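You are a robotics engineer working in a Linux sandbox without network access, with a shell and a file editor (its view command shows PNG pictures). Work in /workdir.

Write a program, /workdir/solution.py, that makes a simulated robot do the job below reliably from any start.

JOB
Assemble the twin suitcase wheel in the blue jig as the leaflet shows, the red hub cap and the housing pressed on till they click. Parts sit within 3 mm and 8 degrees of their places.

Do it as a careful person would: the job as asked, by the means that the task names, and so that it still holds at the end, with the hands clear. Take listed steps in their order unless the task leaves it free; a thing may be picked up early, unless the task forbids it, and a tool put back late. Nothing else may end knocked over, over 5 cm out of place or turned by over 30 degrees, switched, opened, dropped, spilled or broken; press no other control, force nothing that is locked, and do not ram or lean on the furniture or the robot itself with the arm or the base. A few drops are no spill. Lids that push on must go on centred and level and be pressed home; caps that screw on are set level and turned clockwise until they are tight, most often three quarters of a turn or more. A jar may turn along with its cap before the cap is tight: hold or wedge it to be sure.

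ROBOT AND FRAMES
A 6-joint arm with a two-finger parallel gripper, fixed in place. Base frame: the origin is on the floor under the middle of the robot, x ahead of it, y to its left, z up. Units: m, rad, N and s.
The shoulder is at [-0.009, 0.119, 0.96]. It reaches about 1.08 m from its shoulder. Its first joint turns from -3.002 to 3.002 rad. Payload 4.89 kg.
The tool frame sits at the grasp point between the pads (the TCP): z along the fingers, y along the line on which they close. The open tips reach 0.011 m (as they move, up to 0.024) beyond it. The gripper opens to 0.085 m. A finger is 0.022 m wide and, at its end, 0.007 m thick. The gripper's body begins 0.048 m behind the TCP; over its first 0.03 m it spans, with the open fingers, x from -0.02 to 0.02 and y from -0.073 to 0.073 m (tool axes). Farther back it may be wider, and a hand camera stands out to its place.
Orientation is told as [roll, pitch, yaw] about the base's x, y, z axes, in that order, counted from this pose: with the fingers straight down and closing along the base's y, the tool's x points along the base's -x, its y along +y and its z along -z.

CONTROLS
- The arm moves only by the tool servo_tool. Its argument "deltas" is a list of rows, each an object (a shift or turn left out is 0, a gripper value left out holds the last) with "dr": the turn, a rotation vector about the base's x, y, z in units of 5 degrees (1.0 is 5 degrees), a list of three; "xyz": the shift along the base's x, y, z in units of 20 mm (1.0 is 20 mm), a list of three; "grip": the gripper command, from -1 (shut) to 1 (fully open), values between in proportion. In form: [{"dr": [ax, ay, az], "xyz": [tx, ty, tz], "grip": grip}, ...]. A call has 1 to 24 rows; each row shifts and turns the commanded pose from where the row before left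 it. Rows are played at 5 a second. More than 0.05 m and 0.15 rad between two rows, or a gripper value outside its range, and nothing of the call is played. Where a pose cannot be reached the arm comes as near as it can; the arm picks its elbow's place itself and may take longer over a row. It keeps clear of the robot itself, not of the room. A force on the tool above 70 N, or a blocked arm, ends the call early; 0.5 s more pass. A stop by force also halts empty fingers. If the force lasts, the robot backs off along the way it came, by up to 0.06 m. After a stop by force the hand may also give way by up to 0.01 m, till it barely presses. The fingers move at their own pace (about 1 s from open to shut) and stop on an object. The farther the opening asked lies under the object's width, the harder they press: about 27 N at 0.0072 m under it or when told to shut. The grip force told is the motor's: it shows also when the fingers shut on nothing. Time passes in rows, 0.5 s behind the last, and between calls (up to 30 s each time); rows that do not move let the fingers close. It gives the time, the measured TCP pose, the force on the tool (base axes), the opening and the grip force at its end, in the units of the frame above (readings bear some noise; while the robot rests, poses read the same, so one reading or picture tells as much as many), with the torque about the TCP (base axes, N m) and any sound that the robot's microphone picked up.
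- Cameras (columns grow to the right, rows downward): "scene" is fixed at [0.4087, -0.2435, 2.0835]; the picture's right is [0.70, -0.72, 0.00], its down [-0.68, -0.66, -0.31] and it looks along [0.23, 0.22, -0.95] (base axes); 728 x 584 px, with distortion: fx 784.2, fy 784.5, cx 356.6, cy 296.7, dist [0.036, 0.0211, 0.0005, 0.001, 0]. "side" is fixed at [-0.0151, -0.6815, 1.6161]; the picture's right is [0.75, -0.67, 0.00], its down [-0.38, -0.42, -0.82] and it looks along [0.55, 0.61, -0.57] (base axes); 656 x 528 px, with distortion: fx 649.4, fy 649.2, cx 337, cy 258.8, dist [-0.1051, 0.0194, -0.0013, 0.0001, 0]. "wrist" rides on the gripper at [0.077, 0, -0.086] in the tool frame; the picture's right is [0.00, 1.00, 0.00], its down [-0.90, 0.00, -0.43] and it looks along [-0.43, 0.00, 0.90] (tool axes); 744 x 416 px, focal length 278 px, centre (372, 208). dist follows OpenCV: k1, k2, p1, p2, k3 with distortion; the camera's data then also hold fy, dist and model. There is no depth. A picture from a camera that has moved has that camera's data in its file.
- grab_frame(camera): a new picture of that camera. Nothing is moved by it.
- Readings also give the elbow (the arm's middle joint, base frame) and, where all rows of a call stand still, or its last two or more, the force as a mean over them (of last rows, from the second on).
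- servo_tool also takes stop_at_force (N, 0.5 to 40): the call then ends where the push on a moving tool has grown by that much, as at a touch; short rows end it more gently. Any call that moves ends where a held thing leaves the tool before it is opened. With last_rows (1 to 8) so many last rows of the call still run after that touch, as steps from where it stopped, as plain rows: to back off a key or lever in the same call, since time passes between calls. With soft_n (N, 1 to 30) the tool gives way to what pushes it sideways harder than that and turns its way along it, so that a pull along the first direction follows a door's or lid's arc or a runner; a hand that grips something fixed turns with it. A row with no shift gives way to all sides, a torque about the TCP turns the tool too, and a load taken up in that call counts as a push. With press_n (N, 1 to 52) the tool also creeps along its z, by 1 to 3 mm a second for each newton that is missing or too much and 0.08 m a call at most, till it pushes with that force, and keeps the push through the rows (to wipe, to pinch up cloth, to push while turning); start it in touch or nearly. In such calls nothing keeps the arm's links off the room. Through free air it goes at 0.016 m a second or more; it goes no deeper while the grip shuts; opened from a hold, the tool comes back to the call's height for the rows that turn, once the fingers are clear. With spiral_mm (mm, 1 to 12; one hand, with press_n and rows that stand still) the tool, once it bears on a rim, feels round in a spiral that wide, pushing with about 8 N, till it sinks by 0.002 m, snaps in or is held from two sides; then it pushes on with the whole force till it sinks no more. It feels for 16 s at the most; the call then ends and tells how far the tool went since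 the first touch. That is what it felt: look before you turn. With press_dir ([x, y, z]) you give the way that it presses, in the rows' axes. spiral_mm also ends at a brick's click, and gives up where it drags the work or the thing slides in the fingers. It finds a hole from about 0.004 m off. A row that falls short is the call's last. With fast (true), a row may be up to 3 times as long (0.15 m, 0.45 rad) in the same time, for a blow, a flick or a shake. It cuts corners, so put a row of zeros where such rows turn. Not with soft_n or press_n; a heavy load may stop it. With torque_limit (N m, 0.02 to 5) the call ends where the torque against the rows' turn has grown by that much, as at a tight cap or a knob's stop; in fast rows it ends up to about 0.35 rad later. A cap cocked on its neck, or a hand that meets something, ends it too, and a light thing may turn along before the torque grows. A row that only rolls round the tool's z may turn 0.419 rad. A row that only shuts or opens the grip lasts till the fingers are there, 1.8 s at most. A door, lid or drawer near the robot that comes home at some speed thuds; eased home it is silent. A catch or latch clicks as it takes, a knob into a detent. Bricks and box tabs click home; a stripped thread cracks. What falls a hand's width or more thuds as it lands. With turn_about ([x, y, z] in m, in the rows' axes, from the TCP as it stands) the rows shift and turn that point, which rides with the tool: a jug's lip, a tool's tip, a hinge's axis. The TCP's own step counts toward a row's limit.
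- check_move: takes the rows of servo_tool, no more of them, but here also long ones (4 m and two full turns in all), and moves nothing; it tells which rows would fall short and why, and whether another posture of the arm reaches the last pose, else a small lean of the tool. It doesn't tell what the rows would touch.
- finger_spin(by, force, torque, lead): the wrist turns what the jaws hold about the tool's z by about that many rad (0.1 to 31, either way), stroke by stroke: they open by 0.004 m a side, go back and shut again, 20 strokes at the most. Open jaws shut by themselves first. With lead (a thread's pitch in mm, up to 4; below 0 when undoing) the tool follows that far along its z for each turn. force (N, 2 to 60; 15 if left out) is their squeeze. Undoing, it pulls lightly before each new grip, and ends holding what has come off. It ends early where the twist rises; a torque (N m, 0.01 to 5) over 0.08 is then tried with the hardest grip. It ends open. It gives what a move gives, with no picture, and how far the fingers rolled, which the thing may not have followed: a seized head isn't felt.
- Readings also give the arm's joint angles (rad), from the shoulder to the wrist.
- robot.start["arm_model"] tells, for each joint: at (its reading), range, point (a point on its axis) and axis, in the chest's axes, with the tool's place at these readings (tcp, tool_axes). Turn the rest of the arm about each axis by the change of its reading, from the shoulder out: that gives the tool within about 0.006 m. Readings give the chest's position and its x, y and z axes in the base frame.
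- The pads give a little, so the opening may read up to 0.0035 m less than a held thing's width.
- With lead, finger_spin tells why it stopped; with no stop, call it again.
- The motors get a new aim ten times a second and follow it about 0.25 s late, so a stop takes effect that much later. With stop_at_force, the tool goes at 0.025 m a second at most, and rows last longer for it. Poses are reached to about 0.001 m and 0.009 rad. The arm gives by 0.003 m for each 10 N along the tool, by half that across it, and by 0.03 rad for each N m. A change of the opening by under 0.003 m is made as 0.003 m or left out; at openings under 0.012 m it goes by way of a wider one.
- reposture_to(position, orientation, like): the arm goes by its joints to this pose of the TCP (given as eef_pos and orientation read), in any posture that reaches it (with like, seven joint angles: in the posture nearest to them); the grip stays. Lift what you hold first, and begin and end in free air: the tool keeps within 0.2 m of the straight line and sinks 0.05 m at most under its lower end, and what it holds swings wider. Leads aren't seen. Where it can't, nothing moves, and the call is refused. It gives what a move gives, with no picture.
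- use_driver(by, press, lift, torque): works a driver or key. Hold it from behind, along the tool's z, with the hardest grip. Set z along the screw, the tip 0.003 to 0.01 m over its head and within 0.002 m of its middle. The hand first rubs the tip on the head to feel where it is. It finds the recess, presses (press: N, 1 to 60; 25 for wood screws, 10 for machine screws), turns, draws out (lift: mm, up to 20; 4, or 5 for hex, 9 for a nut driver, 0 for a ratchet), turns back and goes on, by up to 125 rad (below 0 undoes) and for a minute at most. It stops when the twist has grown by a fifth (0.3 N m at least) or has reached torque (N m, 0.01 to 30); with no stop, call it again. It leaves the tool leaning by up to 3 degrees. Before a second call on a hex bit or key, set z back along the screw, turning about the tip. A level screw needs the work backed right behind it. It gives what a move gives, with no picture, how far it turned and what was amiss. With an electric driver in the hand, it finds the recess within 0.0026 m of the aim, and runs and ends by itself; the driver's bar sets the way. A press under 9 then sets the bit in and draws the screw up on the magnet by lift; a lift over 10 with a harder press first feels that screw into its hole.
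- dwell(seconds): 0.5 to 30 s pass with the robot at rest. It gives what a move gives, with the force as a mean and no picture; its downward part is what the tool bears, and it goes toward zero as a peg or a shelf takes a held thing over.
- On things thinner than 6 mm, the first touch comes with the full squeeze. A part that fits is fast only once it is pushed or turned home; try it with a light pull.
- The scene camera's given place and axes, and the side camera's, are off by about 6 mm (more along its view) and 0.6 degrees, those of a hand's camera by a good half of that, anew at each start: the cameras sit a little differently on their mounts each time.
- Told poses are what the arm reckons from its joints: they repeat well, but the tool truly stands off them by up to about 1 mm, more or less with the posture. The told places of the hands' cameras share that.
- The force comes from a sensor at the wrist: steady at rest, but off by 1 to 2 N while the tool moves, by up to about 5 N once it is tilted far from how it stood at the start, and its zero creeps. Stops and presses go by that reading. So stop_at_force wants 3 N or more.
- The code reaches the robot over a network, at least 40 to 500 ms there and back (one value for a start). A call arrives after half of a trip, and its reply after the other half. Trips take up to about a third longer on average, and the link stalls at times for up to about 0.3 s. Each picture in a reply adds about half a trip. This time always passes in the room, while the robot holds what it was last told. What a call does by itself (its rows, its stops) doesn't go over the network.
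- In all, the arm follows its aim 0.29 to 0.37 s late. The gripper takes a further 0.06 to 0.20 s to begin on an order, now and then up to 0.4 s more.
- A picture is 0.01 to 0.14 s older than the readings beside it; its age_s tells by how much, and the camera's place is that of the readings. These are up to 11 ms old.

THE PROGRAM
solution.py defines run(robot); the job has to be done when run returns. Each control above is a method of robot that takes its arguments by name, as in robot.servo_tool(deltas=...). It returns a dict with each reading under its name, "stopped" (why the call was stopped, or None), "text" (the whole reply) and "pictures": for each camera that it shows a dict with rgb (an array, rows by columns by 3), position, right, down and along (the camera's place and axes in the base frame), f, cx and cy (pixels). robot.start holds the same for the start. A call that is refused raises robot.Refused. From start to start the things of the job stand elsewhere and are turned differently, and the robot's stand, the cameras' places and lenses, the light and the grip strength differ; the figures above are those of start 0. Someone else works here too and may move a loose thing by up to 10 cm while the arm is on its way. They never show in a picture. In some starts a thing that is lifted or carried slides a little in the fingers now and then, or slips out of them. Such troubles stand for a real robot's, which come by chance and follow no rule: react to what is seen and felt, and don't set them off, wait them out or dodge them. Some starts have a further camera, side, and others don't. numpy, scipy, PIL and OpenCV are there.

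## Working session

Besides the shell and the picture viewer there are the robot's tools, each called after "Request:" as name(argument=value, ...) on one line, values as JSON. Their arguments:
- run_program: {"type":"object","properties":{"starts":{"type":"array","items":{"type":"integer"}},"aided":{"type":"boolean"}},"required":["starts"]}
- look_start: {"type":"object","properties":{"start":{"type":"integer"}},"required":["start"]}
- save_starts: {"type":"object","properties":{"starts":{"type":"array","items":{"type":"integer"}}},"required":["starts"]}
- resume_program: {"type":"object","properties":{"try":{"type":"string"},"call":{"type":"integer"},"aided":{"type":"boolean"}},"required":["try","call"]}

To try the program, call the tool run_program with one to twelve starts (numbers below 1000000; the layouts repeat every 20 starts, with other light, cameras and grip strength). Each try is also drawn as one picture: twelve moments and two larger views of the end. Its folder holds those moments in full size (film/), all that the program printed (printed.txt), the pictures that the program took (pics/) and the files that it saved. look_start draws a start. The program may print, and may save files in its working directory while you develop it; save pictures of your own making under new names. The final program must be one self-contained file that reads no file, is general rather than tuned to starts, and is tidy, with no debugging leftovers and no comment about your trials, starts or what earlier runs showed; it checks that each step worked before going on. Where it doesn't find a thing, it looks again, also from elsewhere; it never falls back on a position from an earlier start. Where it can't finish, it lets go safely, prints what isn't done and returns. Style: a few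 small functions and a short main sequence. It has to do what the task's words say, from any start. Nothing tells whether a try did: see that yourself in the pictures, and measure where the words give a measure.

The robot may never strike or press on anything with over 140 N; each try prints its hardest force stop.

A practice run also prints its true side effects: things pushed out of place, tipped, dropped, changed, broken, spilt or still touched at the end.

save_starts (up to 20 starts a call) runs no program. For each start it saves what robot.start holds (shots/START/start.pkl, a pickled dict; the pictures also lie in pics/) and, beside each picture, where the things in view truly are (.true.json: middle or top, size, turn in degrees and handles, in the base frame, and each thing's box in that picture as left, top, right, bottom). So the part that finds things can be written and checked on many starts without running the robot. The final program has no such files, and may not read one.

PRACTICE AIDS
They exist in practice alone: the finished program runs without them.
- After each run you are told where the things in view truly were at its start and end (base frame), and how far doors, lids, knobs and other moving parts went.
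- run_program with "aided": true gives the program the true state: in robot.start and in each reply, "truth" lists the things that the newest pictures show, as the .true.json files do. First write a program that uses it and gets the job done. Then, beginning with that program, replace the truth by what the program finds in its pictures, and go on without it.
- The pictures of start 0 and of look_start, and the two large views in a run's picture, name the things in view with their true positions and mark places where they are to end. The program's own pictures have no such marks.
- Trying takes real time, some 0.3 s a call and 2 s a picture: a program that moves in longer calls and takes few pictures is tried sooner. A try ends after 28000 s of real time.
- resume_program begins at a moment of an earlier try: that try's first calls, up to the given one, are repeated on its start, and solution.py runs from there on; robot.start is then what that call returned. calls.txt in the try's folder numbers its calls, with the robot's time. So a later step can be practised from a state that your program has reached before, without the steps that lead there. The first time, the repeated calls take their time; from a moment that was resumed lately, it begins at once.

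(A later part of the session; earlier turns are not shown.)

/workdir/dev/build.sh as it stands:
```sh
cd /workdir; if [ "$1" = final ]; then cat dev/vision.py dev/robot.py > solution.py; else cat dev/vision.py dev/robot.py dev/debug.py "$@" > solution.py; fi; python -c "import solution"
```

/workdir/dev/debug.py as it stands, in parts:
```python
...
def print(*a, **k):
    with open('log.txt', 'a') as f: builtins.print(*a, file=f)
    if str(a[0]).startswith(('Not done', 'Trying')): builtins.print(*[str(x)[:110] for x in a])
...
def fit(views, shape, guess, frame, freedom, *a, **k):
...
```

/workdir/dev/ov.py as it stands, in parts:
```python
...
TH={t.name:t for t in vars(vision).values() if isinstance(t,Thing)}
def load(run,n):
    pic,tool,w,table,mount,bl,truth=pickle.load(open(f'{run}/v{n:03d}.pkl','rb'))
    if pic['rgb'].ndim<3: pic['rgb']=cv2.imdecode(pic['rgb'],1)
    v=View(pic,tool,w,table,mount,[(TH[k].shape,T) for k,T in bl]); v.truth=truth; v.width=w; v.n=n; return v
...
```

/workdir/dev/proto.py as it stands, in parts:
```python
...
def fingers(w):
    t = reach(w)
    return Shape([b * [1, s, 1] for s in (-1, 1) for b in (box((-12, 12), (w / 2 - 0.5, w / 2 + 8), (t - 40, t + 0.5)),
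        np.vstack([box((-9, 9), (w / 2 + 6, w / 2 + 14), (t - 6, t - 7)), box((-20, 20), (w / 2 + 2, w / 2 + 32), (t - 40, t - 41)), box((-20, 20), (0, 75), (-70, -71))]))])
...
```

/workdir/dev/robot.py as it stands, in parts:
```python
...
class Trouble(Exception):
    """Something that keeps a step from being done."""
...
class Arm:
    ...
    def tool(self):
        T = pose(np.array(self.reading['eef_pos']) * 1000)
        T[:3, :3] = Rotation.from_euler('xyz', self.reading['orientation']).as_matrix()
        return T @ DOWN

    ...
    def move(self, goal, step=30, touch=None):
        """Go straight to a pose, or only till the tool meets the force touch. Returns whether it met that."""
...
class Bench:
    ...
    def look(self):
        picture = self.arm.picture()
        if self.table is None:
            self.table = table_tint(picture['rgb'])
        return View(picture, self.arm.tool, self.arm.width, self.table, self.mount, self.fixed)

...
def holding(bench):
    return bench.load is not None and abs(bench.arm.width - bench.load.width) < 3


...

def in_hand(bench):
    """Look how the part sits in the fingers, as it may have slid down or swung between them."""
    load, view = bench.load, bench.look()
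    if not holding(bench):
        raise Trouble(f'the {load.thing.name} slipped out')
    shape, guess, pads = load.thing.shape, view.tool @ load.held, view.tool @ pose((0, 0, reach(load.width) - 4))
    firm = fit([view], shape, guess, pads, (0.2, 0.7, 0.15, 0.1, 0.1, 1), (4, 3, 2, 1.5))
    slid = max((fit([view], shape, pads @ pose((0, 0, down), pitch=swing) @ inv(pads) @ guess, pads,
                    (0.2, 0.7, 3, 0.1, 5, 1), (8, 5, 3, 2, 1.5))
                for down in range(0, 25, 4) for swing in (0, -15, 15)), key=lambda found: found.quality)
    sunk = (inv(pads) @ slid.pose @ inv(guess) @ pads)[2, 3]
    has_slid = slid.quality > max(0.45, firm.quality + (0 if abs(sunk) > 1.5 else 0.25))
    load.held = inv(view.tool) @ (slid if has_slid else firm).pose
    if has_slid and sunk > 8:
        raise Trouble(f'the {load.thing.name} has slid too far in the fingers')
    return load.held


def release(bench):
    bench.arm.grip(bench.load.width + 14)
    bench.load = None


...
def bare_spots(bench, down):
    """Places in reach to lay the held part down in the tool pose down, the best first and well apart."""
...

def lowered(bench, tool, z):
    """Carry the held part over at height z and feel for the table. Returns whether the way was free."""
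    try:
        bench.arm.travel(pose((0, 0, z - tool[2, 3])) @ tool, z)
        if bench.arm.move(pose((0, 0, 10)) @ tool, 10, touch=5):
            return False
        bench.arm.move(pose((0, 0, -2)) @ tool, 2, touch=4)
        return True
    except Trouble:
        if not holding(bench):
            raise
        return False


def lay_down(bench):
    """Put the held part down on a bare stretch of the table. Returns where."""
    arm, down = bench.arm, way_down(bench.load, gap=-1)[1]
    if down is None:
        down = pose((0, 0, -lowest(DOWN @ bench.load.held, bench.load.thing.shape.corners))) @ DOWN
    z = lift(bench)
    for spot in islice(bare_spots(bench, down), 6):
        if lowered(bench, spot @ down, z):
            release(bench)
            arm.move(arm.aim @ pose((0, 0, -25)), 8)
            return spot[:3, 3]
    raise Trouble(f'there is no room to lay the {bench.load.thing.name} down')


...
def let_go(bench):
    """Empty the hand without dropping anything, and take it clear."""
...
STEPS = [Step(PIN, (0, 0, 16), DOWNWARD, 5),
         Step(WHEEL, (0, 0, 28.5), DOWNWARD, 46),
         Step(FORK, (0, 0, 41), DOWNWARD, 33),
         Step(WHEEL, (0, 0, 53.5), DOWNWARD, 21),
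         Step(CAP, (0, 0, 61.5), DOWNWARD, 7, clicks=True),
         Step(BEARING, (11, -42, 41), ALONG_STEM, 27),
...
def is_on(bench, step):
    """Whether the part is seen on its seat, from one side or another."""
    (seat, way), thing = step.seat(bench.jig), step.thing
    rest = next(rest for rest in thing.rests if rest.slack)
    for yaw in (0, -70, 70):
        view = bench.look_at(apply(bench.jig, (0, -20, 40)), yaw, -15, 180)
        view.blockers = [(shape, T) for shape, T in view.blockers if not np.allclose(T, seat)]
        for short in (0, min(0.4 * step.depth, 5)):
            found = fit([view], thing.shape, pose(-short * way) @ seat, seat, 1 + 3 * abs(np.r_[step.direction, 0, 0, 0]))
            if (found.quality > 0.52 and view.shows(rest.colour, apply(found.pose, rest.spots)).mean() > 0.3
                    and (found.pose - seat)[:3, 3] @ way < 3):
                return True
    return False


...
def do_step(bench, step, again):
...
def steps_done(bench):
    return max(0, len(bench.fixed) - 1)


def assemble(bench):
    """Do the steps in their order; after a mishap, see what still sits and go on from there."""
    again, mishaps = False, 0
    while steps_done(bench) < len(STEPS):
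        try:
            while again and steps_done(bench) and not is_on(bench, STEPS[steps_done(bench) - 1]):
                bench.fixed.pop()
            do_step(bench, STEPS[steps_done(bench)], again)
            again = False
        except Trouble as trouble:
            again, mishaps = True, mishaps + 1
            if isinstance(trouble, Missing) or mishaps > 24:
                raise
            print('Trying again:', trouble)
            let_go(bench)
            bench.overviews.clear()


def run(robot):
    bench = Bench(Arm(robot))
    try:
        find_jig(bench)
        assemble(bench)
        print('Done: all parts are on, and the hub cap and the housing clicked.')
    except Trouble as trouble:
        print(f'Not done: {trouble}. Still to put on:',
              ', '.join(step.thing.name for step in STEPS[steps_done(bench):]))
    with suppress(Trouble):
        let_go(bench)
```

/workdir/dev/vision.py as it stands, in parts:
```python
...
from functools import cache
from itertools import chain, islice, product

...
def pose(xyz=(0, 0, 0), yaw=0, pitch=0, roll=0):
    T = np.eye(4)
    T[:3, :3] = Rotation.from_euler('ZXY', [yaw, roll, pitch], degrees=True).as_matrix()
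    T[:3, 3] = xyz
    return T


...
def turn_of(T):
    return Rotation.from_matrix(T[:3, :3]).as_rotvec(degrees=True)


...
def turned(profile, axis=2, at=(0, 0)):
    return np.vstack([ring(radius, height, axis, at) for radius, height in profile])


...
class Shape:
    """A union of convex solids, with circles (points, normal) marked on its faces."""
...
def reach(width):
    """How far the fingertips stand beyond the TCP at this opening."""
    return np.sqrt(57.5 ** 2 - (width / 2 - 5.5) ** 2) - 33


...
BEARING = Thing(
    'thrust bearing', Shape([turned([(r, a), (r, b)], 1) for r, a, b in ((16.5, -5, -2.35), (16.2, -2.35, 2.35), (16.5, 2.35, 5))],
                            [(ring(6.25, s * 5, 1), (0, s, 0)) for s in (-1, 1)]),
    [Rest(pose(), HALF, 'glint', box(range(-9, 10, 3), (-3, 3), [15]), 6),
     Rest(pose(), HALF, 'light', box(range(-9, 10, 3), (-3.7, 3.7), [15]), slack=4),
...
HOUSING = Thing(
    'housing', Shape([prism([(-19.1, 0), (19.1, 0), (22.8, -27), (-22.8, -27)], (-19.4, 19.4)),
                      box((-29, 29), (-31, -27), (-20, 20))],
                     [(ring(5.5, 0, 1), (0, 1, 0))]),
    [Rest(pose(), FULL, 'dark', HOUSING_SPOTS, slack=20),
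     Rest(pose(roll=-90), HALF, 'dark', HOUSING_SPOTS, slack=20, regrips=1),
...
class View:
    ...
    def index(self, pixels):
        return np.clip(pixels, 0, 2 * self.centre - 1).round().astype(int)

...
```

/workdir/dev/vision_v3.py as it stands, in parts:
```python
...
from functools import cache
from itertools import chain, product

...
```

View /workdir/view/a.png

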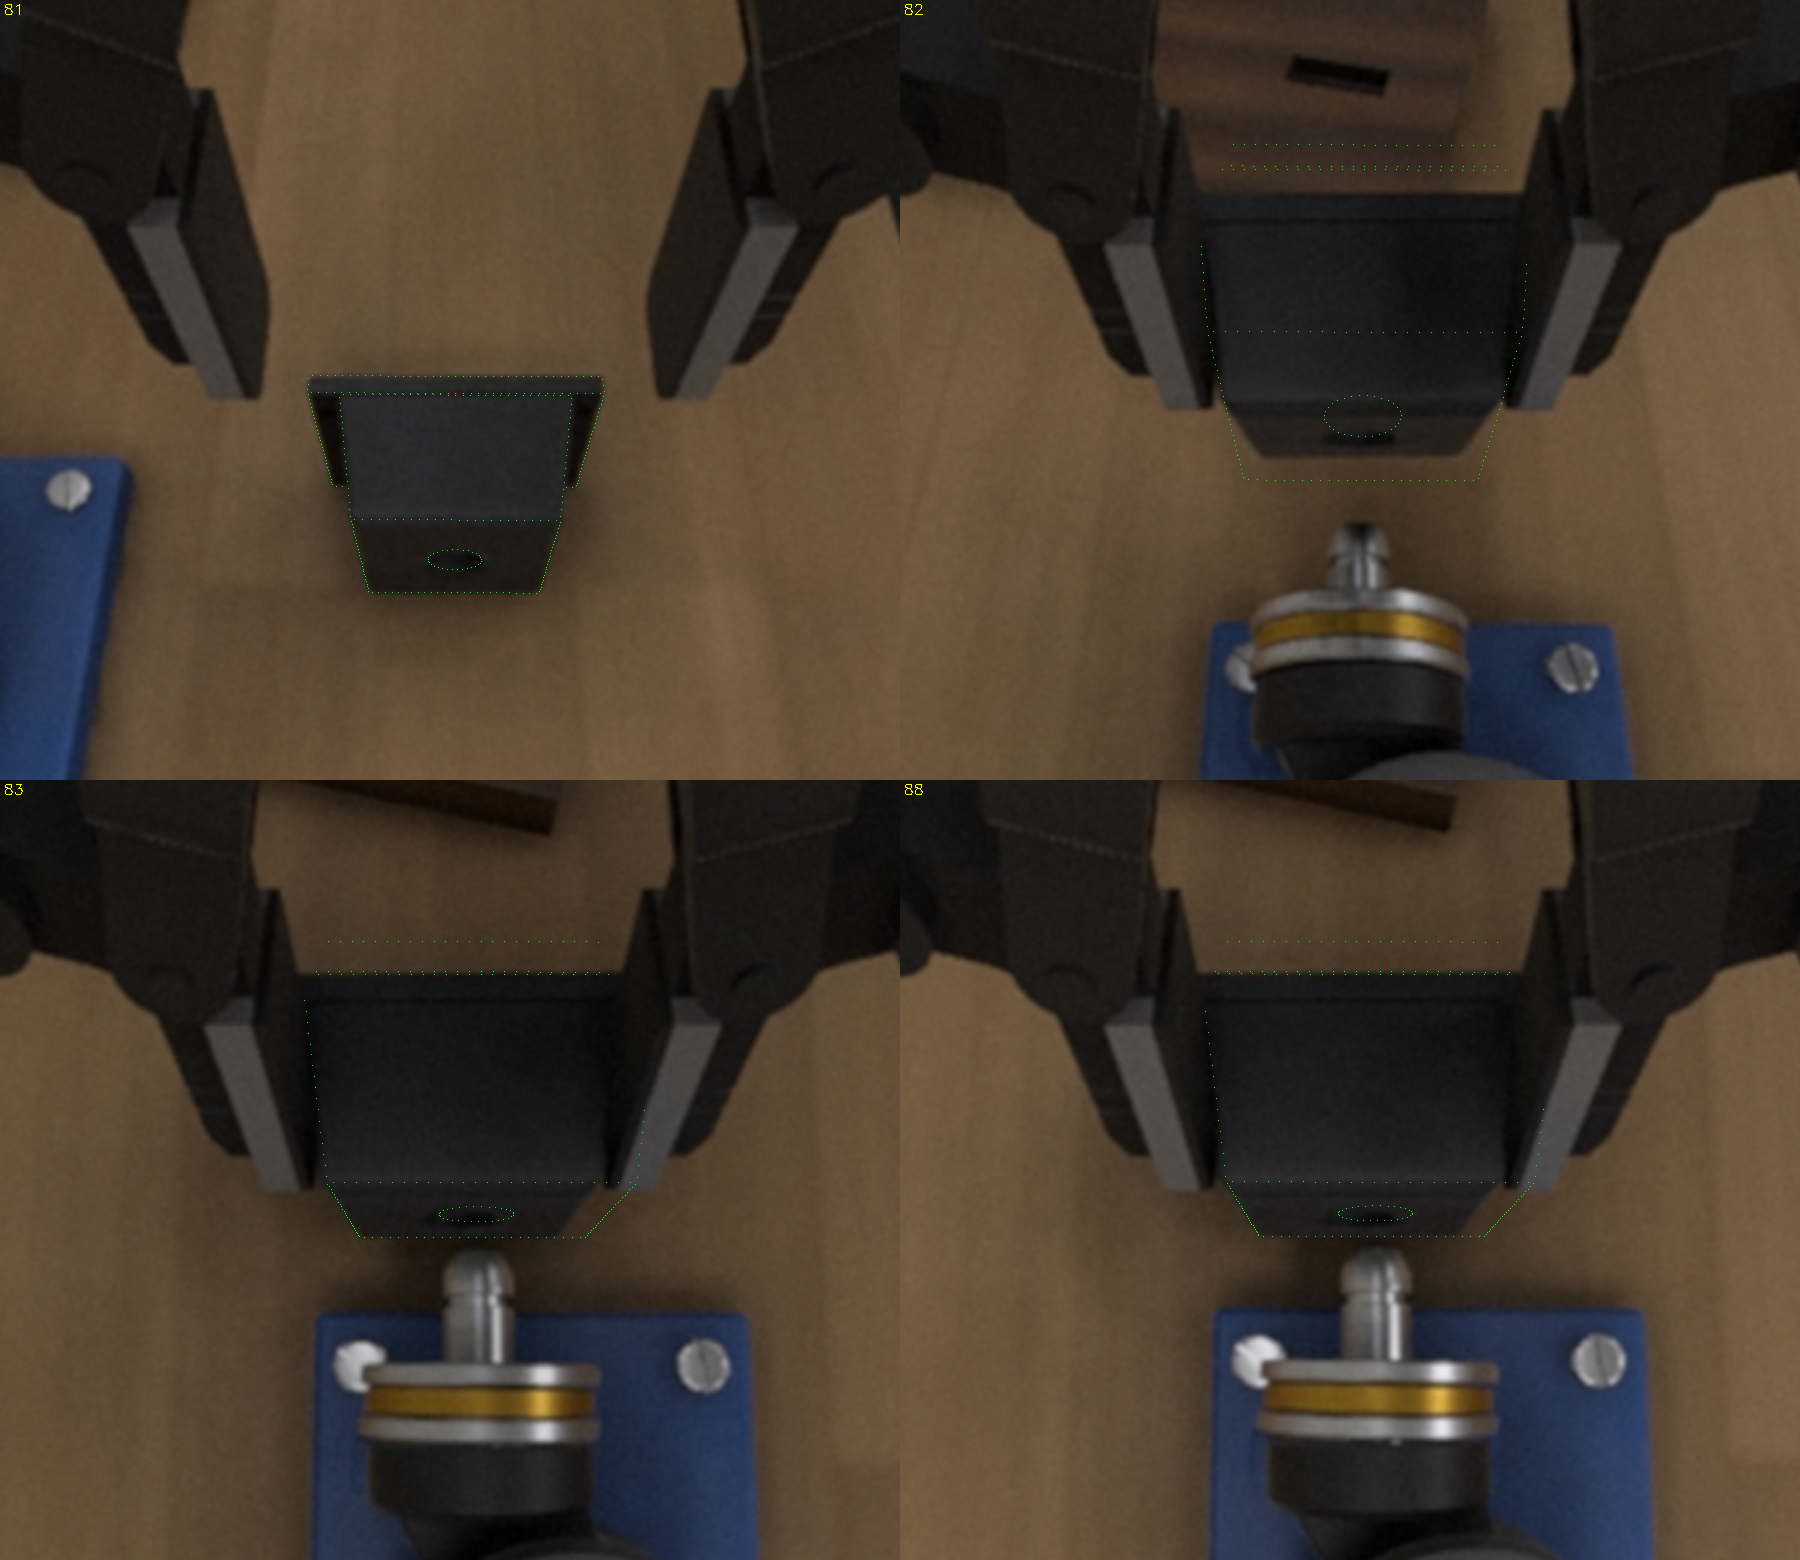

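```bash
cd /workdir && cat dev/ov.py | head -40; cat dev/t_slides.py; cat > dev/t_190.py <<'E'
import sys; sys.path.insert(0,'/workdir/dev')
from ov import *
run='runs/031_start190'; fits=pickle.load(open(run+'/fits.pkl','rb'))
for n in (82,83):
    v=load(run,n); f0=[f for f in fits if f[1]==82][0]
    v82=load(run,82); held=inv(v82.tool)@f0[3]
    guess=v.tool@held; shape=HOUSING.shape; pads=v.tool@pose((0,0,reach(45)-4))
    res=[]
    for down in range(0,25,4):
        for swing in (-30,-15,0,15,30):
            for dx in (-6,0,6):
                f=fit([v],shape,pads@pose((dx,0,down),pitch=swing)@inv(pads)@guess,pads,(3,0.7,3,0.1,5,1),(8,5,3,2,1.5))
                d=inv(pads)@f.pose@inv(guess)@pads
                res.append((f.quality,d[:3,3].round(1),turn_of(d).round(1),(dx,down,swing)))
    res.sort(key=lambda r:-r[0])
    for r in res[:10]: print(n,'%.2f'%r[0],*r[1:])
E
python dev/t_190.py
```

```text
"""ov.py RUN n[,n..] [half_w half_h scale cx cy] : crops with the fits drawn on a copy below"""
import sys, pickle, cv2, numpy as np, glob
sys.path.insert(0,'/workdir/dev')
from vision import *
import vision
TH={t.name:t for t in vars(vision).values() if isinstance(t,Thing)}
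def load(run,n):
    pic,tool,w,table,mount,bl,truth=pickle.load(open(f'{run}/v{n:03d}.pkl','rb'))
    if pic['rgb'].ndim<3: pic['rgb']=cv2.imdecode(pic['rgb'],1)
    v=View(pic,tool,w,table,mount,[(TH[k].shape,T) for k,T in bl]); v.truth=truth; v.width=w; v.n=n; return v
def crop(v,items,c,hw,hh,sc):
    im=cv2.resize(np.ascontiguousarray(v.rgb[...,::-1]),None,fx=sc,fy=sc,interpolation=cv2.INTER_CUBIC)
    for k,(sh,T) in enumerate(items):
        for u,w in (v.edges(sh,T)[1]+0.5)*sc-0.5: cv2.circle(im,(int(round(u)),int(round(w))),0 if sc<4 else 1,[(0,255,0),(255,0,255),(0,255,255)][k%3],-1)
    im=np.pad(im,((hh*sc,)*2,(hw*sc,)*2,(0,0))); u,w=int(np.clip(c[0],0,743)*sc),int(np.clip(c[1],0,415)*sc)
    return im[w:w+2*hh*sc,u:u+2*hw*sc][::-1,::-1].copy()
if __name__=='__main__':
    cols=[]; hw,hh,sc=map(int,sys.argv[2:5]) if len(sys.argv)>2 else (70,60,3)
    for spec in sys.argv[1].split(','):
        r,n=spec.split(':'); n=int(n); run=sorted(glob.glob(f'/workdir/runs/*{r}'))[-1]; v=load(run,n)
        fits=[(TH[k].shape,T) for _,m,k,T,q in pickle.load(open(run+'/fits.pkl','rb')) if m==n]
        c=v.project(apply(fits[0][1],[fits[0][0].points.mean(0)]))[0] if fits else v.centre
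        a=crop(v,[],c,hw,hh,sc); cv2.putText(a,spec,(3,14),0,0.5,(0,255,255),1)
        cols.append(np.vstack([a,crop(v,fits,c,hw,hh,sc)]) if fits or len(sys.argv)<6 else a)
    cv2.imwrite('/workdir/view/a.png',np.hstack(cols))
import sys, glob, re
sys.path.insert(0,'/workdir/dev')
for run in sorted(glob.glob('/workdir/runs/0*')):
    try: lines=[l for l in open(run+'/log.txt') if l.startswith('FIT in_hand')]
    except: continue
    for a,b in zip(lines[::2],lines[1::2]):
        qa,qb=(float(re.search(r'q=([\d.]+)',l)[1]) for l in (a,b))
        if qb>qa+0.1 or qa<0.45: print(run[-12:],re.sub(r' +',' ',b[12:].strip())[:150],'| firm',qa, re.sub(r' +',' ',a[a.find('err'):].strip()) if 'err' in a else '')
82 0.75 [-7.8  0.2 12. ] [ -0.1 -17.9  -0.2] (-6, 4, -30)
82 0.75 [-7.8  0.2 12.1] [ -0.  -17.7  -0.3] (-6, 12, -15)
82 0.75 [-7.8  0.2 12.1] [ -0.  -17.6  -0.3] (-6, 16, 0)
82 0.75 [-7.8  0.2 12. ] [ -0.  -17.7  -0.3] (0, 4, -15)
82 0.75 [-7.8  0.2 12.1] [ -0.  -17.6  -0.3] (0, 12, 0)
82 0.75 [-7.8  0.2 12. ] [ -0.1 -17.8  -0.3] (-6, 8, -30)
82 0.62 [-3.6 -1.2  6.4] [ -0.  -21.3  -0.4] (0, 8, -15)
82 0.59 [-0.6 -1.7 -0.1] [ -0.  -19.   -0.3] (0, 0, -15)
82 0.53 [-4.5  0.4  5.1] [ -0.1 -14.9  -0.3] (-6, 8, -15)
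82 0.53 [-8.   0.3 12.9] [ -0.1 -18.5  -0.5] (-6, 16, -15)
83 0.62 [-8.1 -0.1 12.2] [ -0.1 -19.3  -0.4] (-6, 8, -30)
83 0.57 [-7.9 -0.1 12.4] [ -0.1 -18.6  -0.5] (-6, 12, -15)
83 0.55 [-8.  -0.1 12.5] [ -0.1 -18.6  -0.6] (-6, 16, -15)
83 0.53 [-2.2 -1.2  0.9] [ -0.1 -21.7  -0.6] (0, 4, -15)
83 0.53 [-2.2 -1.2  0.9] [ -0.1 -21.7  -0.6] (0, 0, -15)
83 0.50 [-5.7 -0.1 12.4] [  0.  -11.1  -0.4] (-6, 16, 0)
83 0.49 [-4.6 -0.1 10.3] [ -0.1 -15.1  -0.4] (0, 8, -15)
83 0.48 [-5.6 -0.2  5.2] [ -0.1 -19.   -0.4] (-6, 8, -15)
83 0.48 [-5.8 -0.2  5.4] [ -0.1 -18.6  -0.5] (-6, 4, -15)
83 0.47 [-3.7 -0.9  1.2] [ -0.2 -24.6  -0.6] (-6, 4, -30)
```

```bash
cd /workdir && cat > dev/t_askew.py <<'E'
import sys; sys.path.insert(0,'/workdir/dev')
from ov import *
from multiprocessing import Pool
def job(run):
    out=[]
    try: fits=pickle.load(open(run+'/fits.pkl','rb'))
    except Exception: return out
    last=-5
    for who,n,name,T,q in fits:
        if who!='in_hand': continue
        first=n>last+1; last=n
        if not first: continue
        try: v=load(run,n)
        except Exception: continue
        shape=TH[name].shape; pads=v.tool@pose((0,0,reach(v.width)-4)); r=[]
        for fx in (0.2,3):
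            f=max((fit([v],shape,pads@pose((0,0,down),pitch=swing)@inv(pads)@T,pads,(fx,0.7,3,0.1,5,1),(8,5,3,2,1.5)) for down in range(0,25,4) for swing in (0,-15,15)),key=lambda f:f.quality)
            d=inv(pads)@f.pose@inv(T)@pads; r.append((f.quality,d[0,3],d[2,3],turn_of(d)[1]))
        out.append((run[-12:],n,name,q,*r))
    return out
if __name__=='__main__':
    runs=[r for g in sys.argv[1:] for r in sorted(glob.glob('/workdir/runs/'+g))]
    rows=sum(Pool(2).map(job,runs,1),[]); pickle.dump(rows,open('/workdir/dev/askew.pkl','wb')); print(len(rows))
    for r in rows:
        if r[5][0]>max(r[3],r[4][0])+0.06 or r[3]<0.45 or (r[4][0]>r[3] and abs(r[4][2])>1.5):
            print(*r[:3],'firm %.2f'%r[3],'| slid %.2f %.1f %.1f %.0f'%r[4],'| askew %.2f %.1f %.1f %.0f'%r[5])
E
time OMP_NUM_THREADS=1 python dev/t_askew.py '031*' '030*' '028*' '027*' '026*' '024*' '023*' '022*'
```

```text
310
031_start184 70 housing firm 0.44 | slid 0.57 -1.0 1.1 3 | askew 0.56 0.4 -0.2 -2
031_start185 102 housing firm 0.52 | slid 0.72 -0.1 -0.5 2 | askew 0.82 -1.0 0.0 -2
031_start187 15 axle pin firm 0.30 | slid 0.86 -0.1 11.7 -0 | askew 0.86 0.0 11.5 -0
031_start190 82 housing firm 0.11 | slid 0.58 -0.2 -0.6 -19 | askew 0.75 -7.8 12.1 -18
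027_start170 228 housing firm 0.68 | slid 0.74 0.2 -0.4 -2 | askew 0.83 0.5 -0.7 -2
026_start158 88 fork firm 0.54 | slid 0.60 0.3 -1.7 -5 | askew 0.62 0.5 -2.0 -4
026_start162 75 fork firm 0.47 | slid 0.55 -0.4 0.8 -1 | askew 0.61 -0.8 1.3 -1
024_start150 58 housing firm 0.69 | slid 0.71 0.1 -0.0 -2 | askew 0.80 0.5 -0.6 -2
023_start143 58 housing firm 0.32 | slid 0.65 -0.5 -0.5 -1 | askew 0.79 -1.4 0.2 -1
real	3m18.831s
user	6m31.661s
sys	0m0.580s
```

```bash
cd /workdir && python - <<'E'
import pickle
rows=pickle.load(open('dev/askew.pkl','rb'))
for r in rows:
    if r[5][0]>max(0.45,r[3]) and (abs(r[5][2])>1.5 or r[5][0]>r[3]+0.25):
        print(*r[:3],'firm %.2f'%r[3],'| slid %.2f %.1f %.1f %.0f'%r[4],'| askew %.2f %.1f %.1f %.0f'%r[5])
E
grep -h "^SLID" runs/02[2-9]*/log.txt runs/03*/log.txt | head -40; grep -B1 -h "^SLID" runs/030*/log.txt
```

```text
031_start184 15 axle pin firm 0.67 | slid 0.71 0.0 0.2 -0 | askew 0.76 1.7 -2.1 -1
031_start184 55 hub cap firm 0.69 | slid 0.97 0.0 0.2 7 | askew 0.96 0.3 -0.2 7
031_start185 15 axle pin firm 0.83 | slid 0.84 0.1 0.1 -0 | askew 0.86 1.3 -1.6 -1
031_start185 102 housing firm 0.52 | slid 0.72 -0.1 -0.5 2 | askew 0.82 -1.0 0.0 -2
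031_start186 26 axle pin firm 0.80 | slid 0.81 0.0 -0.0 -0 | askew 0.83 1.5 -2.0 -1
031_start186 74 hub cap firm 0.84 | slid 0.92 0.1 -0.7 4 | askew 0.97 0.8 -1.6 5
031_start187 15 axle pin firm 0.30 | slid 0.86 -0.1 11.7 -0 | askew 0.86 0.0 11.5 -0
031_start190 82 housing firm 0.11 | slid 0.58 -0.2 -0.6 -19 | askew 0.75 -7.8 12.1 -18
031_start191 15 axle pin firm 0.69 | slid 0.68 -0.6 4.7 -5 | askew 0.75 1.5 -2.0 -1
031_start192 15 axle pin firm 0.73 | slid 0.66 -0.0 0.2 -0 | askew 0.76 1.2 -1.7 -1
028_start172 26 axle pin firm 0.72 | slid 0.73 0.0 -0.2 -0 | askew 0.76 1.6 -2.5 -1
028_start176 90 fork firm 0.51 | slid 0.53 -0.2 0.6 0 | askew 0.54 0.1 2.1 7
027_start167 130 hub cap firm 0.75 | slid 1.00 0.1 -0.5 -1 | askew 1.00 0.9 -1.7 0
027_start171 26 axle pin firm 0.67 | slid 0.77 0.0 -0.4 -0 | askew 0.79 1.3 -2.2 -1
026_start158 88 fork firm 0.54 | slid 0.60 0.3 -1.7 -5 | askew 0.62 0.5 -2.0 -4
026_start159 26 axle pin firm 0.87 | slid 0.87 0.0 0.2 -0 | askew 0.90 1.2 -1.7 -1
026_start159 134 hub cap firm 0.94 | slid 0.96 0.1 -0.2 -0 | askew 0.98 1.0 -1.8 5
026_start159 170 thrust bearing firm 0.77 | slid 0.76 0.2 -0.3 0 | askew 0.79 1.0 -1.6 -0
026_start162 232 hub cap firm 0.81 | slid 0.99 -0.0 1.0 -15 | askew 0.96 -1.1 1.9 -2
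026_start164 146 hub cap firm 0.92 | slid 0.92 0.1 0.0 -1 | askew 0.95 1.1 -1.6 6
026_start165 72 fork firm 0.52 | slid 0.59 -0.1 0.7 0 | askew 0.57 0.3 2.0 7
024_start150 15 axle pin firm 0.71 | slid 0.77 -0.0 0.2 -0 | askew 0.81 -0.9 1.7 0
024_start151 15 axle pin firm 0.74 | slid 0.78 0.0 0.3 -0 | askew 0.83 1.6 -2.1 -1
023_start142 43 hub cap firm 0.97 | slid 1.00 0.0 -0.3 0 | askew 1.00 0.9 -1.7 6
023_start143 15 axle pin firm 0.66 | slid 0.78 -0.1 0.2 -1 | askew 0.75 -1.0 1.6 -0
023_start143 58 housing firm 0.32 | slid 0.65 -0.5 -0.5 -1 | askew 0.79 -1.4 0.2 -1
023_start146 15 axle pin firm 0.81 | slid 0.90 0.0 -0.0 -1 | askew 0.88 1.1 -1.7 -1
023_start148 43 hub cap firm 0.87 | slid 0.98 -0.0 -0.3 -1 | askew 0.98 1.0 -2.1 5
SLID q=0.56 [-0.5 -0.1 -2.8] [ 0.   4.7 -0.1]
SLID q=0.98 [ 0.6 -0.5 -1.8] [ 0.  5. -0.]
SLID q=0.90 [-0.2  0.4 -1.1] [ 0.  -7.2  0. ]
SLID q=0.82 [ 0.2  0.1 11. ] [0.  0.1 0. ]
SLID q=0.65 [ 0.1 -0.3  1. ] [-0.1 -4.2 -0.5]
SLID q=0.98 [-1.2  0.2  1.6] [ -0. -13.  -0.]
SLID q=0.90 [ 1.5 -0.  -1.8] [-0.  12.4  0. ]
SLID q=0.75 [0.  0.3 1.6] [ 0.  -0.8  0.1]
SLID q=1.00 [ 0.   0.2 -1.2] [-0.  -0.3  0. ]
SLID q=0.78 [-0.5 -0.  -1.5] [ 0. -1.  0.]
SLID q=0.80 [0.1 0.1 1.9] [ 0.  -0.3 -0.6]
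SLID q=0.81 [-1.8 -0.1  2.5] [-0.   0.8  0.1]
SLID q=0.81 [-0.2 -0.1  0.6] [-0.  -2.1  0.5]
SLID q=0.95 [0.2 0.1 1.2] [-0.   1.6 -0. ]
SLID q=0.68 [-0.4  0.5 -1.6] [ 0.  -0.6  0.4]
SLID q=0.97 [ 0.5 -0.2 -1.5] [ 0.   4.6 -0. ]
SLID q=0.87 [-0.1 -0.4 12. ] [-0.  -0.1  0. ]
SLID q=0.71 [-1.1  0.1  1.6] [-0.1 -0.5  1.1]
SLID q=0.58 [ 0.2 -2.3  4.2] [ -0.  -19.1  -0.1]
FIT in_hand v142 thrust bearing q=0.63 moved=[0.8 0.  0.3][-0.  -0.  -2.3] c=[681.4  36.  806.8] ypr=[ 2.  0. -0.] 
SLID q=0.80 [0.1 0.1 1.9] [ 0.  -0.3 -0.6]
--
FIT in_hand v155 thrust bearing q=0.79 moved=[-0.2 -0.3  0. ][-0.  -0.   0.1] c=[730.3 -64.4 782.2] ypr=[-0. -0. -0.] 
SLID q=0.81 [-1.8 -0.1  2.5] [-0.   0.8  0.1]
--
FIT in_hand v169 thrust bearing q=0.56 moved=[ 0.  -0.1  0.1][-0.  -0.1 -1.5] c=[780.9  35.4 806.7] ypr=[ 1. -0.  0.] 
SLID q=0.81 [-0.2 -0.1  0.6] [-0.  -2.1  0.5]
```

```bash
cd /workdir && python - <<'E'
s=open('dev/robot.py').read()
old=s[s.index('def in_hand(bench):'):s.index('def release(bench):')]
new='''def fit_slid(view, shape, guess, pads, sideways):
    """The best fit of a part that has slid down and swung between the pads, and perhaps shifted across them."""
    guesses = (pads @ pose((0, 0, down), pitch=swing) @ inv(pads) @ guess
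               for down in range(0, 25, 4) for swing in (0, -15, 15))
    return max((fit([view], shape, T, pads, (sideways, 0.7, 3, 0.1, 5, 1), (8, 5, 3, 2, 1.5)) for T in guesses),
               key=lambda found: found.quality)


def in_hand(bench):
    """Look how the part sits in the fingers. Returns its pose in the tool's frame."""
    load, view = bench.load, bench.look()
    if not holding(bench):
        raise Trouble(f'the {load.thing.name} slipped out')
    shape, guess, pads = load.thing.shape, view.tool @ load.held, view.tool @ pose((0, 0, reach(load.width) - 4))
    firm = fit([view], shape, guess, pads, (0.2, 0.7, 0.15, 0.1, 0.1, 1), (4, 3, 2, 1.5))
    slid, shifted = (fit_slid(view, shape, guess, pads, sideways) for sideways in (0.2, 3))
    if shifted.quality > max(firm.quality, slid.quality) + 0.12:
        slid = shifted
    sunk = (inv(pads) @ slid.pose @ inv(guess) @ pads)[2, 3]
    has_slid = slid.quality > max(0.45, firm.quality + (0 if abs(sunk) > 1.5 else 0.25))
    load.held = inv(view.tool) @ (slid if has_slid else firm).pose
    if has_slid and sunk > 8:
        raise Trouble(f'the {load.thing.name} has slid too far in the fingers')
    return load.held


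'''
s=s.replace(old,new)
s=s.replace('''def lowered(bench, tool, z):
    """Carry the held part over at height z and feel for the table. Returns whether the way was free."""''','''def lowered(bench, tool, z, leeway):
    """Carry the held part over at height z and feel for the table. Returns whether it got within leeway of it."""''')
s=s.replace("if bench.arm.move(pose((0, 0, 10)) @ tool, 10, touch=5):","if bench.arm.move(pose((0, 0, leeway)) @ tool, 10, touch=5):")
s=s.replace('''    for spot in islice(bare_spots(bench, down), 6):
        if lowered(bench, spot @ down, z):''','''    for leeway, spot in zip((10, 25, 25, 25, 40, 40), bare_spots(bench, down)):
        if lowered(bench, spot @ down, z, leeway):''')
old=s[s.index('def assemble(bench):'):s.index('def run(robot):')]
new='''def take_stock(bench):
    """After a mishap, empty the hand and see which parts still sit in the jig."""
    let_go(bench)
    bench.overviews.clear()
    while steps_done(bench) and not is_on(bench, STEPS[steps_done(bench) - 1]):
        bench.fixed.pop()


def assemble(bench):
    """Do the steps in their order, going on from what still sits after a mishap."""
    again, patience = False, 30
    while steps_done(bench) < len(STEPS):
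        try:
            if again:
                take_stock(bench)
            do_step(bench, STEPS[steps_done(bench)], again)
            again = False
        except Trouble as trouble:
            again, patience = True, patience - (15 if isinstance(trouble, Missing) else 1)
            if patience <= 0:
                raise
            print('Trying again:', trouble)


'''
s=s.replace(old,new)
s=s.replace('''            found = fit([view], thing.shape, pose(-short * way) @ seat, seat, 1 + 3 * abs(np.r_[step.direction, 0, 0, 0]))
''','''            found = fit([view], thing.shape, pose(-short * way) @ seat, seat, freedom)
''').replace('''    rest = next(rest for rest in thing.rests if rest.slack)
''','''    rest = next(rest for rest in thing.rests if rest.slack)
    freedom = 1 + 3 * abs(np.r_[step.direction, 0, 0, 0])
''')
open('dev/robot.py','w').write(s)
v=open('dev/vision.py').read()
v=v.replace('from itertools import chain, islice, product','from itertools import chain, product')
v=v.replace('''    'thrust bearing', Shape([turned([(r, a), (r, b)], 1) for r, a, b in ((16.5, -5, -2.35), (16.2, -2.35, 2.35), (16.5, 2.35, 5))],
''','''    'thrust bearing', Shape([turned([(r, a), (r, b)], 1)
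                             for r, a, b in ((16.5, -5, -2.35), (16.2, -2.35, 2.35), (16.5, 2.35, 5))],
''')
open('dev/vision.py','w').write(v)
E
grep -n islice dev/*.py | grep -v _v; awk 'length>120{print FILENAME": "FNR": "length}' dev/vision.py dev/robot.py; sh dev/build.sh
```

```text
(no output)
```

```bash
cd /workdir && cat > dev/exp_slide.py <<'E'

_pick = pick; _count = {}; _rng = [None]
def pick(bench, grasp):
    name = grasp.thing.name; _count[name] = _count.get(name, 0) + 1
    if _count[name] > (2 if name == 'wheel' else 1): return _pick(bench, grasp)
    most = {'axle pin': 14, 'housing': 16, 'wheel': 6, 'hub cap': 4, 'fork': 4.5, 'thrust bearing': 5}[name]
    d = _rng[0].uniform(0.5, 1) * most; swing = _rng[0].uniform(-15, 15) * (name in ('housing', 'fork', 'thrust bearing'))
    pads = pose((0, 0, reach(grasp.width) - 4)); off = pads @ pose((0, 0, -d), pitch=swing) @ inv(pads)
    grasp.tool = grasp.tool @ off; grasp.held = inv(off) @ grasp.held
    _pick(bench, grasp)
    grasp.held = off @ grasp.held
    print('FAKE', name, round(d, 1), round(swing))
_run = run
def run(robot):
    _rng[0] = np.random.default_rng(int(robot.start['pictures']['wrist']['rgb'].sum()) % 99973); _run(robot)
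E
sh dev/build.sh dev/exp_slide.py
```

```text
(no output)
```

Request:
run_program(starts=[196,197,198,199,187,190])

```text
start 196: the program ran to its end; ended at 984 s after 477 calls; force stops 0; side effects: none; picture: runs/032_start196/film.png
truly, at the start (base frame, m): axle pin middle [0.86, 0.068, 0.766], turned 64.0 degrees; suitcase wheel middle [0.621, 0.151, 0.746], turned 55.0 degrees; suitcase wheel middle [0.886, 0.226, 0.746], turned 97.0 degrees; wheel fork middle [0.831, -0.062, 0.768], turned 3.0 degrees; thrust bearing middle [0.75, -0.061, 0.763], turned 3.0 degrees; hub cap middle [0.913, 0.029, 0.746], turned -177.0 degrees; wheel housing middle [0.641, 0.035, 0.76], turned 21.0 degrees; fork rest middle [0.79, -0.059, 0.751], turned -87.0 degrees
truly, at the end (base frame, m): axle pin middle [0.77, 0.111, 0.782], turned -25.0 degrees; suitcase wheel middle [0.77, 0.11, 0.768], turned -34.0 degrees; suitcase wheel middle [0.77, 0.11, 0.794], turned 7.0 degrees; wheel fork middle [0.778, 0.084, 0.781], turned 0.0 degrees; thrust bearing middle [0.781, 0.068, 0.781], turned 0.0 degrees; hub cap middle [0.77, 0.111, 0.807], turned 94.0 degrees; wheel housing middle [0.781, 0.047, 0.781], turned 0.0 degrees; fork rest middle [0.79, -0.059, 0.751], turned -87.0 degrees; leaflet middle [1.077, 0.126, 0.873], turned -99.0 degrees
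truly, parts that move: stapler arm turns from 0 (shut) to 9 (open) degrees: -0 at the start, -0 to -0 on the way, -0 at the end
Trying again: the axle pin has slid too far in the fingers
Trying again: the fork has slid too far in the fingers
Trying again: the housing has slid too far in the fingers

start 197: the program ran to its end; ended at 1282 s after 616 calls; force stops 0; side effects: none; picture: runs/032_start197/film.png
truly, at the start (base frame, m): axle pin middle [0.649, 0.12, 0.766], turned 148.0 degrees; suitcase wheel middle [0.529, 0.013, 0.746], turned 43.0 degrees; suitcase wheel middle [0.563, -0.101, 0.746], turned 18.0 degrees; wheel fork middle [0.706, -0.208, 0.768], turned 8.0 degrees; thrust bearing middle [0.624, -0.214, 0.763], turned 8.0 degrees; hub cap middle [0.485, -0.092, 0.746], turned -80.0 degrees; wheel housing middle [0.483, -0.17, 0.76], turned -2.0 degrees; fork rest middle [0.664, -0.209, 0.751], turned -82.0 degrees
truly, at the end (base frame, m): axle pin middle [0.67, 0.011, 0.782], turned -42.0 degrees; suitcase wheel middle [0.67, 0.01, 0.769], turned -47.0 degrees; suitcase wheel middle [0.67, 0.011, 0.794], turned -71.0 degrees; wheel fork middle [0.678, -0.016, 0.781], turned 0.0 degrees; thrust bearing middle [0.681, -0.032, 0.781], turned -180.0 degrees; hub cap middle [0.67, 0.011, 0.807], turned -155.0 degrees; wheel housing middle [0.681, -0.053, 0.781], turned 0.0 degrees; fork rest middle [0.664, -0.209, 0.751], turned -82.0 degrees; leaflet middle [0.935, -0.101, 0.873], turned -95.0 degrees
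truly, parts that move: stapler arm turns from 0 (shut) to 9 (open) degrees: -0 at the start, -0 to -0 on the way, -0 at the end; white card box front wall turns from 90 (shut) to 0 (open) degrees: -0 at the start, -0 to -0 on the way, -0 at the end; white card box inner wall turns from 90 (shut) to 0 (open) degrees: -0 at the start, -0 to -0 on the way, -0 at the end
Trying again: the axle pin has slid too far in the fingers
Trying again: stopped in row 6: the held thing left the tool; the commanded pose is now the measured one
Trying again: stopped in row 8: the held thing left the tool; the commanded pose is now the measured one
Trying again: stopped in row 5: the held thing left the tool; the commanded pose is now the measured one
Trying again: the housing has slid too far in the fingers

start 198: the program ran to its end; ended at 826 s after 439 calls; force stops 0; side effects: none; picture: runs/032_start198/film.png
truly, at the start (base frame, m): axle pin middle [0.742, -0.023, 0.766], turned 137.0 degrees; suitcase wheel middle [0.699, 0.261, 0.746], turned 157.0 degrees; suitcase wheel middle [0.494, 0.021, 0.746], turned 101.0 degrees; wheel fork middle [0.739, -0.12, 0.768], turned 2.0 degrees; thrust bearing middle [0.657, -0.118, 0.763], turned 2.0 degrees; hub cap middle [0.676, 0.327, 0.746], turned -63.0 degrees; wheel housing middle [0.529, -0.098, 0.76], turned -26.0 degrees
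truly, at the end (base frame, m): axle pin middle [0.67, 0.11, 0.782], turned -66.0 degrees; suitcase wheel middle [0.67, 0.11, 0.768], turned 67.0 degrees; suitcase wheel middle [0.67, 0.11, 0.794], turned 55.0 degrees; wheel fork middle [0.678, 0.084, 0.781], turned 0.0 degrees; thrust bearing middle [0.681, 0.068, 0.781], turned 0.0 degrees; hub cap middle [0.67, 0.11, 0.807], turned -108.0 degrees; wheel housing middle [0.681, 0.047, 0.781], turned 0.0 degrees; fork rest middle [0.697, -0.116, 0.751], turned -88.0 degrees; leaflet middle [0.922, 0.092, 0.873], turned -87.0 degrees
truly, parts that move: stapler arm turns from 0 (shut) to 9 (open) degrees: -0 at the start, -0 to -0 on the way, -0 at the end
Trying again: the axle pin has slid too far in the fingers
Trying again: the hub cap has moved or was missed
Trying again: the housing has moved or was missed

start 199: the program ran to its end; ended at 731 s after 415 calls; force stops 0; side effects: none; picture: runs/032_start199/film.png
truly, at the start (base frame, m): axle pin middle [0.676, 0.233, 0.766], turned -70.0 degrees; suitcase wheel middle [0.535, 0.214, 0.746], turned 10.0 degrees; suitcase wheel middle [0.494, 0.067, 0.746], turned 2.0 degrees; wheel fork middle [0.773, -0.013, 0.768], turned 21.0 degrees; thrust bearing middle [0.695, -0.037, 0.763], turned 21.0 degrees; hub cap middle [0.596, 0.328, 0.746], turned 175.0 degrees; wheel housing middle [0.531, -0.03, 0.76], turned -36.0 degrees; fork rest middle [0.733, -0.023, 0.751], turned -69.0 degrees
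truly, at the end (base frame, m): axle pin middle [0.67, 0.111, 0.782], turned 133.0 degrees; suitcase wheel middle [0.67, 0.111, 0.768], turned -80.0 degrees; suitcase wheel middle [0.67, 0.111, 0.794], turned -44.0 degrees; wheel fork middle [0.678, 0.084, 0.781], turned 0.0 degrees; thrust bearing middle [0.681, 0.068, 0.781], turned 0.0 degrees; hub cap middle [0.67, 0.111, 0.807], turned 84.0 degrees; wheel housing middle [0.681, 0.047, 0.781], turned 0.0 degrees; fork rest middle [0.733, -0.023, 0.751], turned -69.0 degrees; leaflet middle [0.961, 0.074, 0.873], turned -88.0 degrees
truly, parts that move: white card box inner wall turns from 90 (shut) to 0 (open) degrees: -0 at the start, -0 to -0 on the way, -0 at the end
Trying again: the axle pin has slid too far in the fingers
Trying again: the housing has slid too far in the fingers

start 187: the program ran to its end; ended at 861 s after 412 calls; force stops 0; side effects: none; picture: runs/032_start187/film.png
truly, at the start (base frame, m): axle pin middle [0.795, 0.031, 0.766], turned 110.0 degrees; suitcase wheel middle [0.751, 0.246, 0.746], turned -58.0 degrees; suitcase wheel middle [0.494, 0.107, 0.746], turned -10.0 degrees; wheel fork middle [0.735, -0.089, 0.768], turned -1.0 degrees; thrust bearing middle [0.654, -0.082, 0.763], turned -1.0 degrees; hub cap middle [0.6, -0.212, 0.746], turned 16.0 degrees; wheel housing middle [0.539, -0.117, 0.76], turned 2.0 degrees; fork rest middle [0.694, -0.083, 0.751], turned -91.0 degrees
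truly, at the end (base frame, m): axle pin middle [0.67, 0.11, 0.782], turned -87.0 degrees; suitcase wheel middle [0.67, 0.11, 0.794], turned -146.0 degrees; suitcase wheel middle [0.67, 0.111, 0.769], turned -44.0 degrees; wheel fork middle [0.678, 0.084, 0.781], turned 0.0 degrees; thrust bearing middle [0.681, 0.068, 0.781], turned 0.0 degrees; hub cap middle [0.67, 0.11, 0.807], turned -79.0 degrees; wheel housing middle [0.681, 0.047, 0.781], turned 0.0 degrees; fork rest middle [0.694, -0.083, 0.751], turned -91.0 degrees; leaflet middle [0.967, 0.201, 0.873], turned -95.0 degrees
truly, parts that move: stapler arm turns from 0 (shut) to 9 (open) degrees: -0 at the start, -0 to -0 on the way, -0 at the end
Trying again: the axle pin has slid too far in the fingers
Trying again: the housing has slid too far in the fingers

start 190: the program ran to its end; ended at 1791 s after 865 calls; force stops 0; side effects: none; picture: runs/032_start190/film.png
truly, at the start (base frame, m): axle pin middle [0.732, 0.082, 0.766], turned 47.0 degrees; suitcase wheel middle [0.871, -0.04, 0.746], turned 157.0 degrees; suitcase wheel middle [0.824, 0.075, 0.746], turned 79.0 degrees; wheel fork middle [0.865, -0.277, 0.768], turned -13.0 degrees; thrust bearing middle [0.787, -0.253, 0.763], turned -13.0 degrees; hub cap middle [0.694, -0.146, 0.746], turned -121.0 degrees; wheel housing middle [0.661, -0.232, 0.76], turned 20.0 degrees
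truly, at the end (base frame, m): axle pin middle [0.767, -0.041, 0.786], turned 22.0 degrees; suitcase wheel middle [0.765, -0.043, 0.798], turned 71.0 degrees; suitcase wheel middle [0.769, -0.039, 0.773], turned -6.0 degrees; wheel fork middle [0.778, -0.067, 0.782], turned 4.0 degrees; thrust bearing middle [0.783, -0.092, 0.778], turned 16.0 degrees; hub cap middle [0.764, -0.046, 0.81], turned 153.0 degrees; wheel housing middle [0.676, 0.056, 0.76], turned 130.0 degrees; fork rest middle [0.826, -0.262, 0.751], turned -103.0 degrees; leaflet middle [1.075, -0.126, 0.873], turned -90.0 degrees
truly, parts that move: white card box inner wall turns from 90 (shut) to 0 (open) degrees: -0 at the start, -0 to -0 on the way, -0 at the end; white card box wall top turns from 90 (shut) to 0 (open) degrees: -0 at the start, -0 to -0 on the way, -0 at the end; white card box front wall turns from 90 (shut) to 0 (open) degrees: -0 at the start, -0 to -0 on the way, -0 at the end; white card box left front ear turns from 90 (shut) to 0 (open) degrees: -0 at the start, -0 to -0 on the way, -0 at the end; stapler arm turns from 0 (shut) to 9 (open) degrees: -0 at the start, -0 to -0 on the way, -0 at the end
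Trying again: the axle pin has slid too far in the fingers
Trying again: stopped in row 7: the held thing left the tool; the commanded pose is now the measured one
Trying again: stopped in row 5: the held thing left the tool; the commanded pose is now the measured one
Trying again: the housing has slid too far in the fingers
Trying again: the axle pin was not found
Not done: the axle pin was not found. Still to put on: axle pin, wheel, fork, wheel, hub cap, thrust bearing, housing
```

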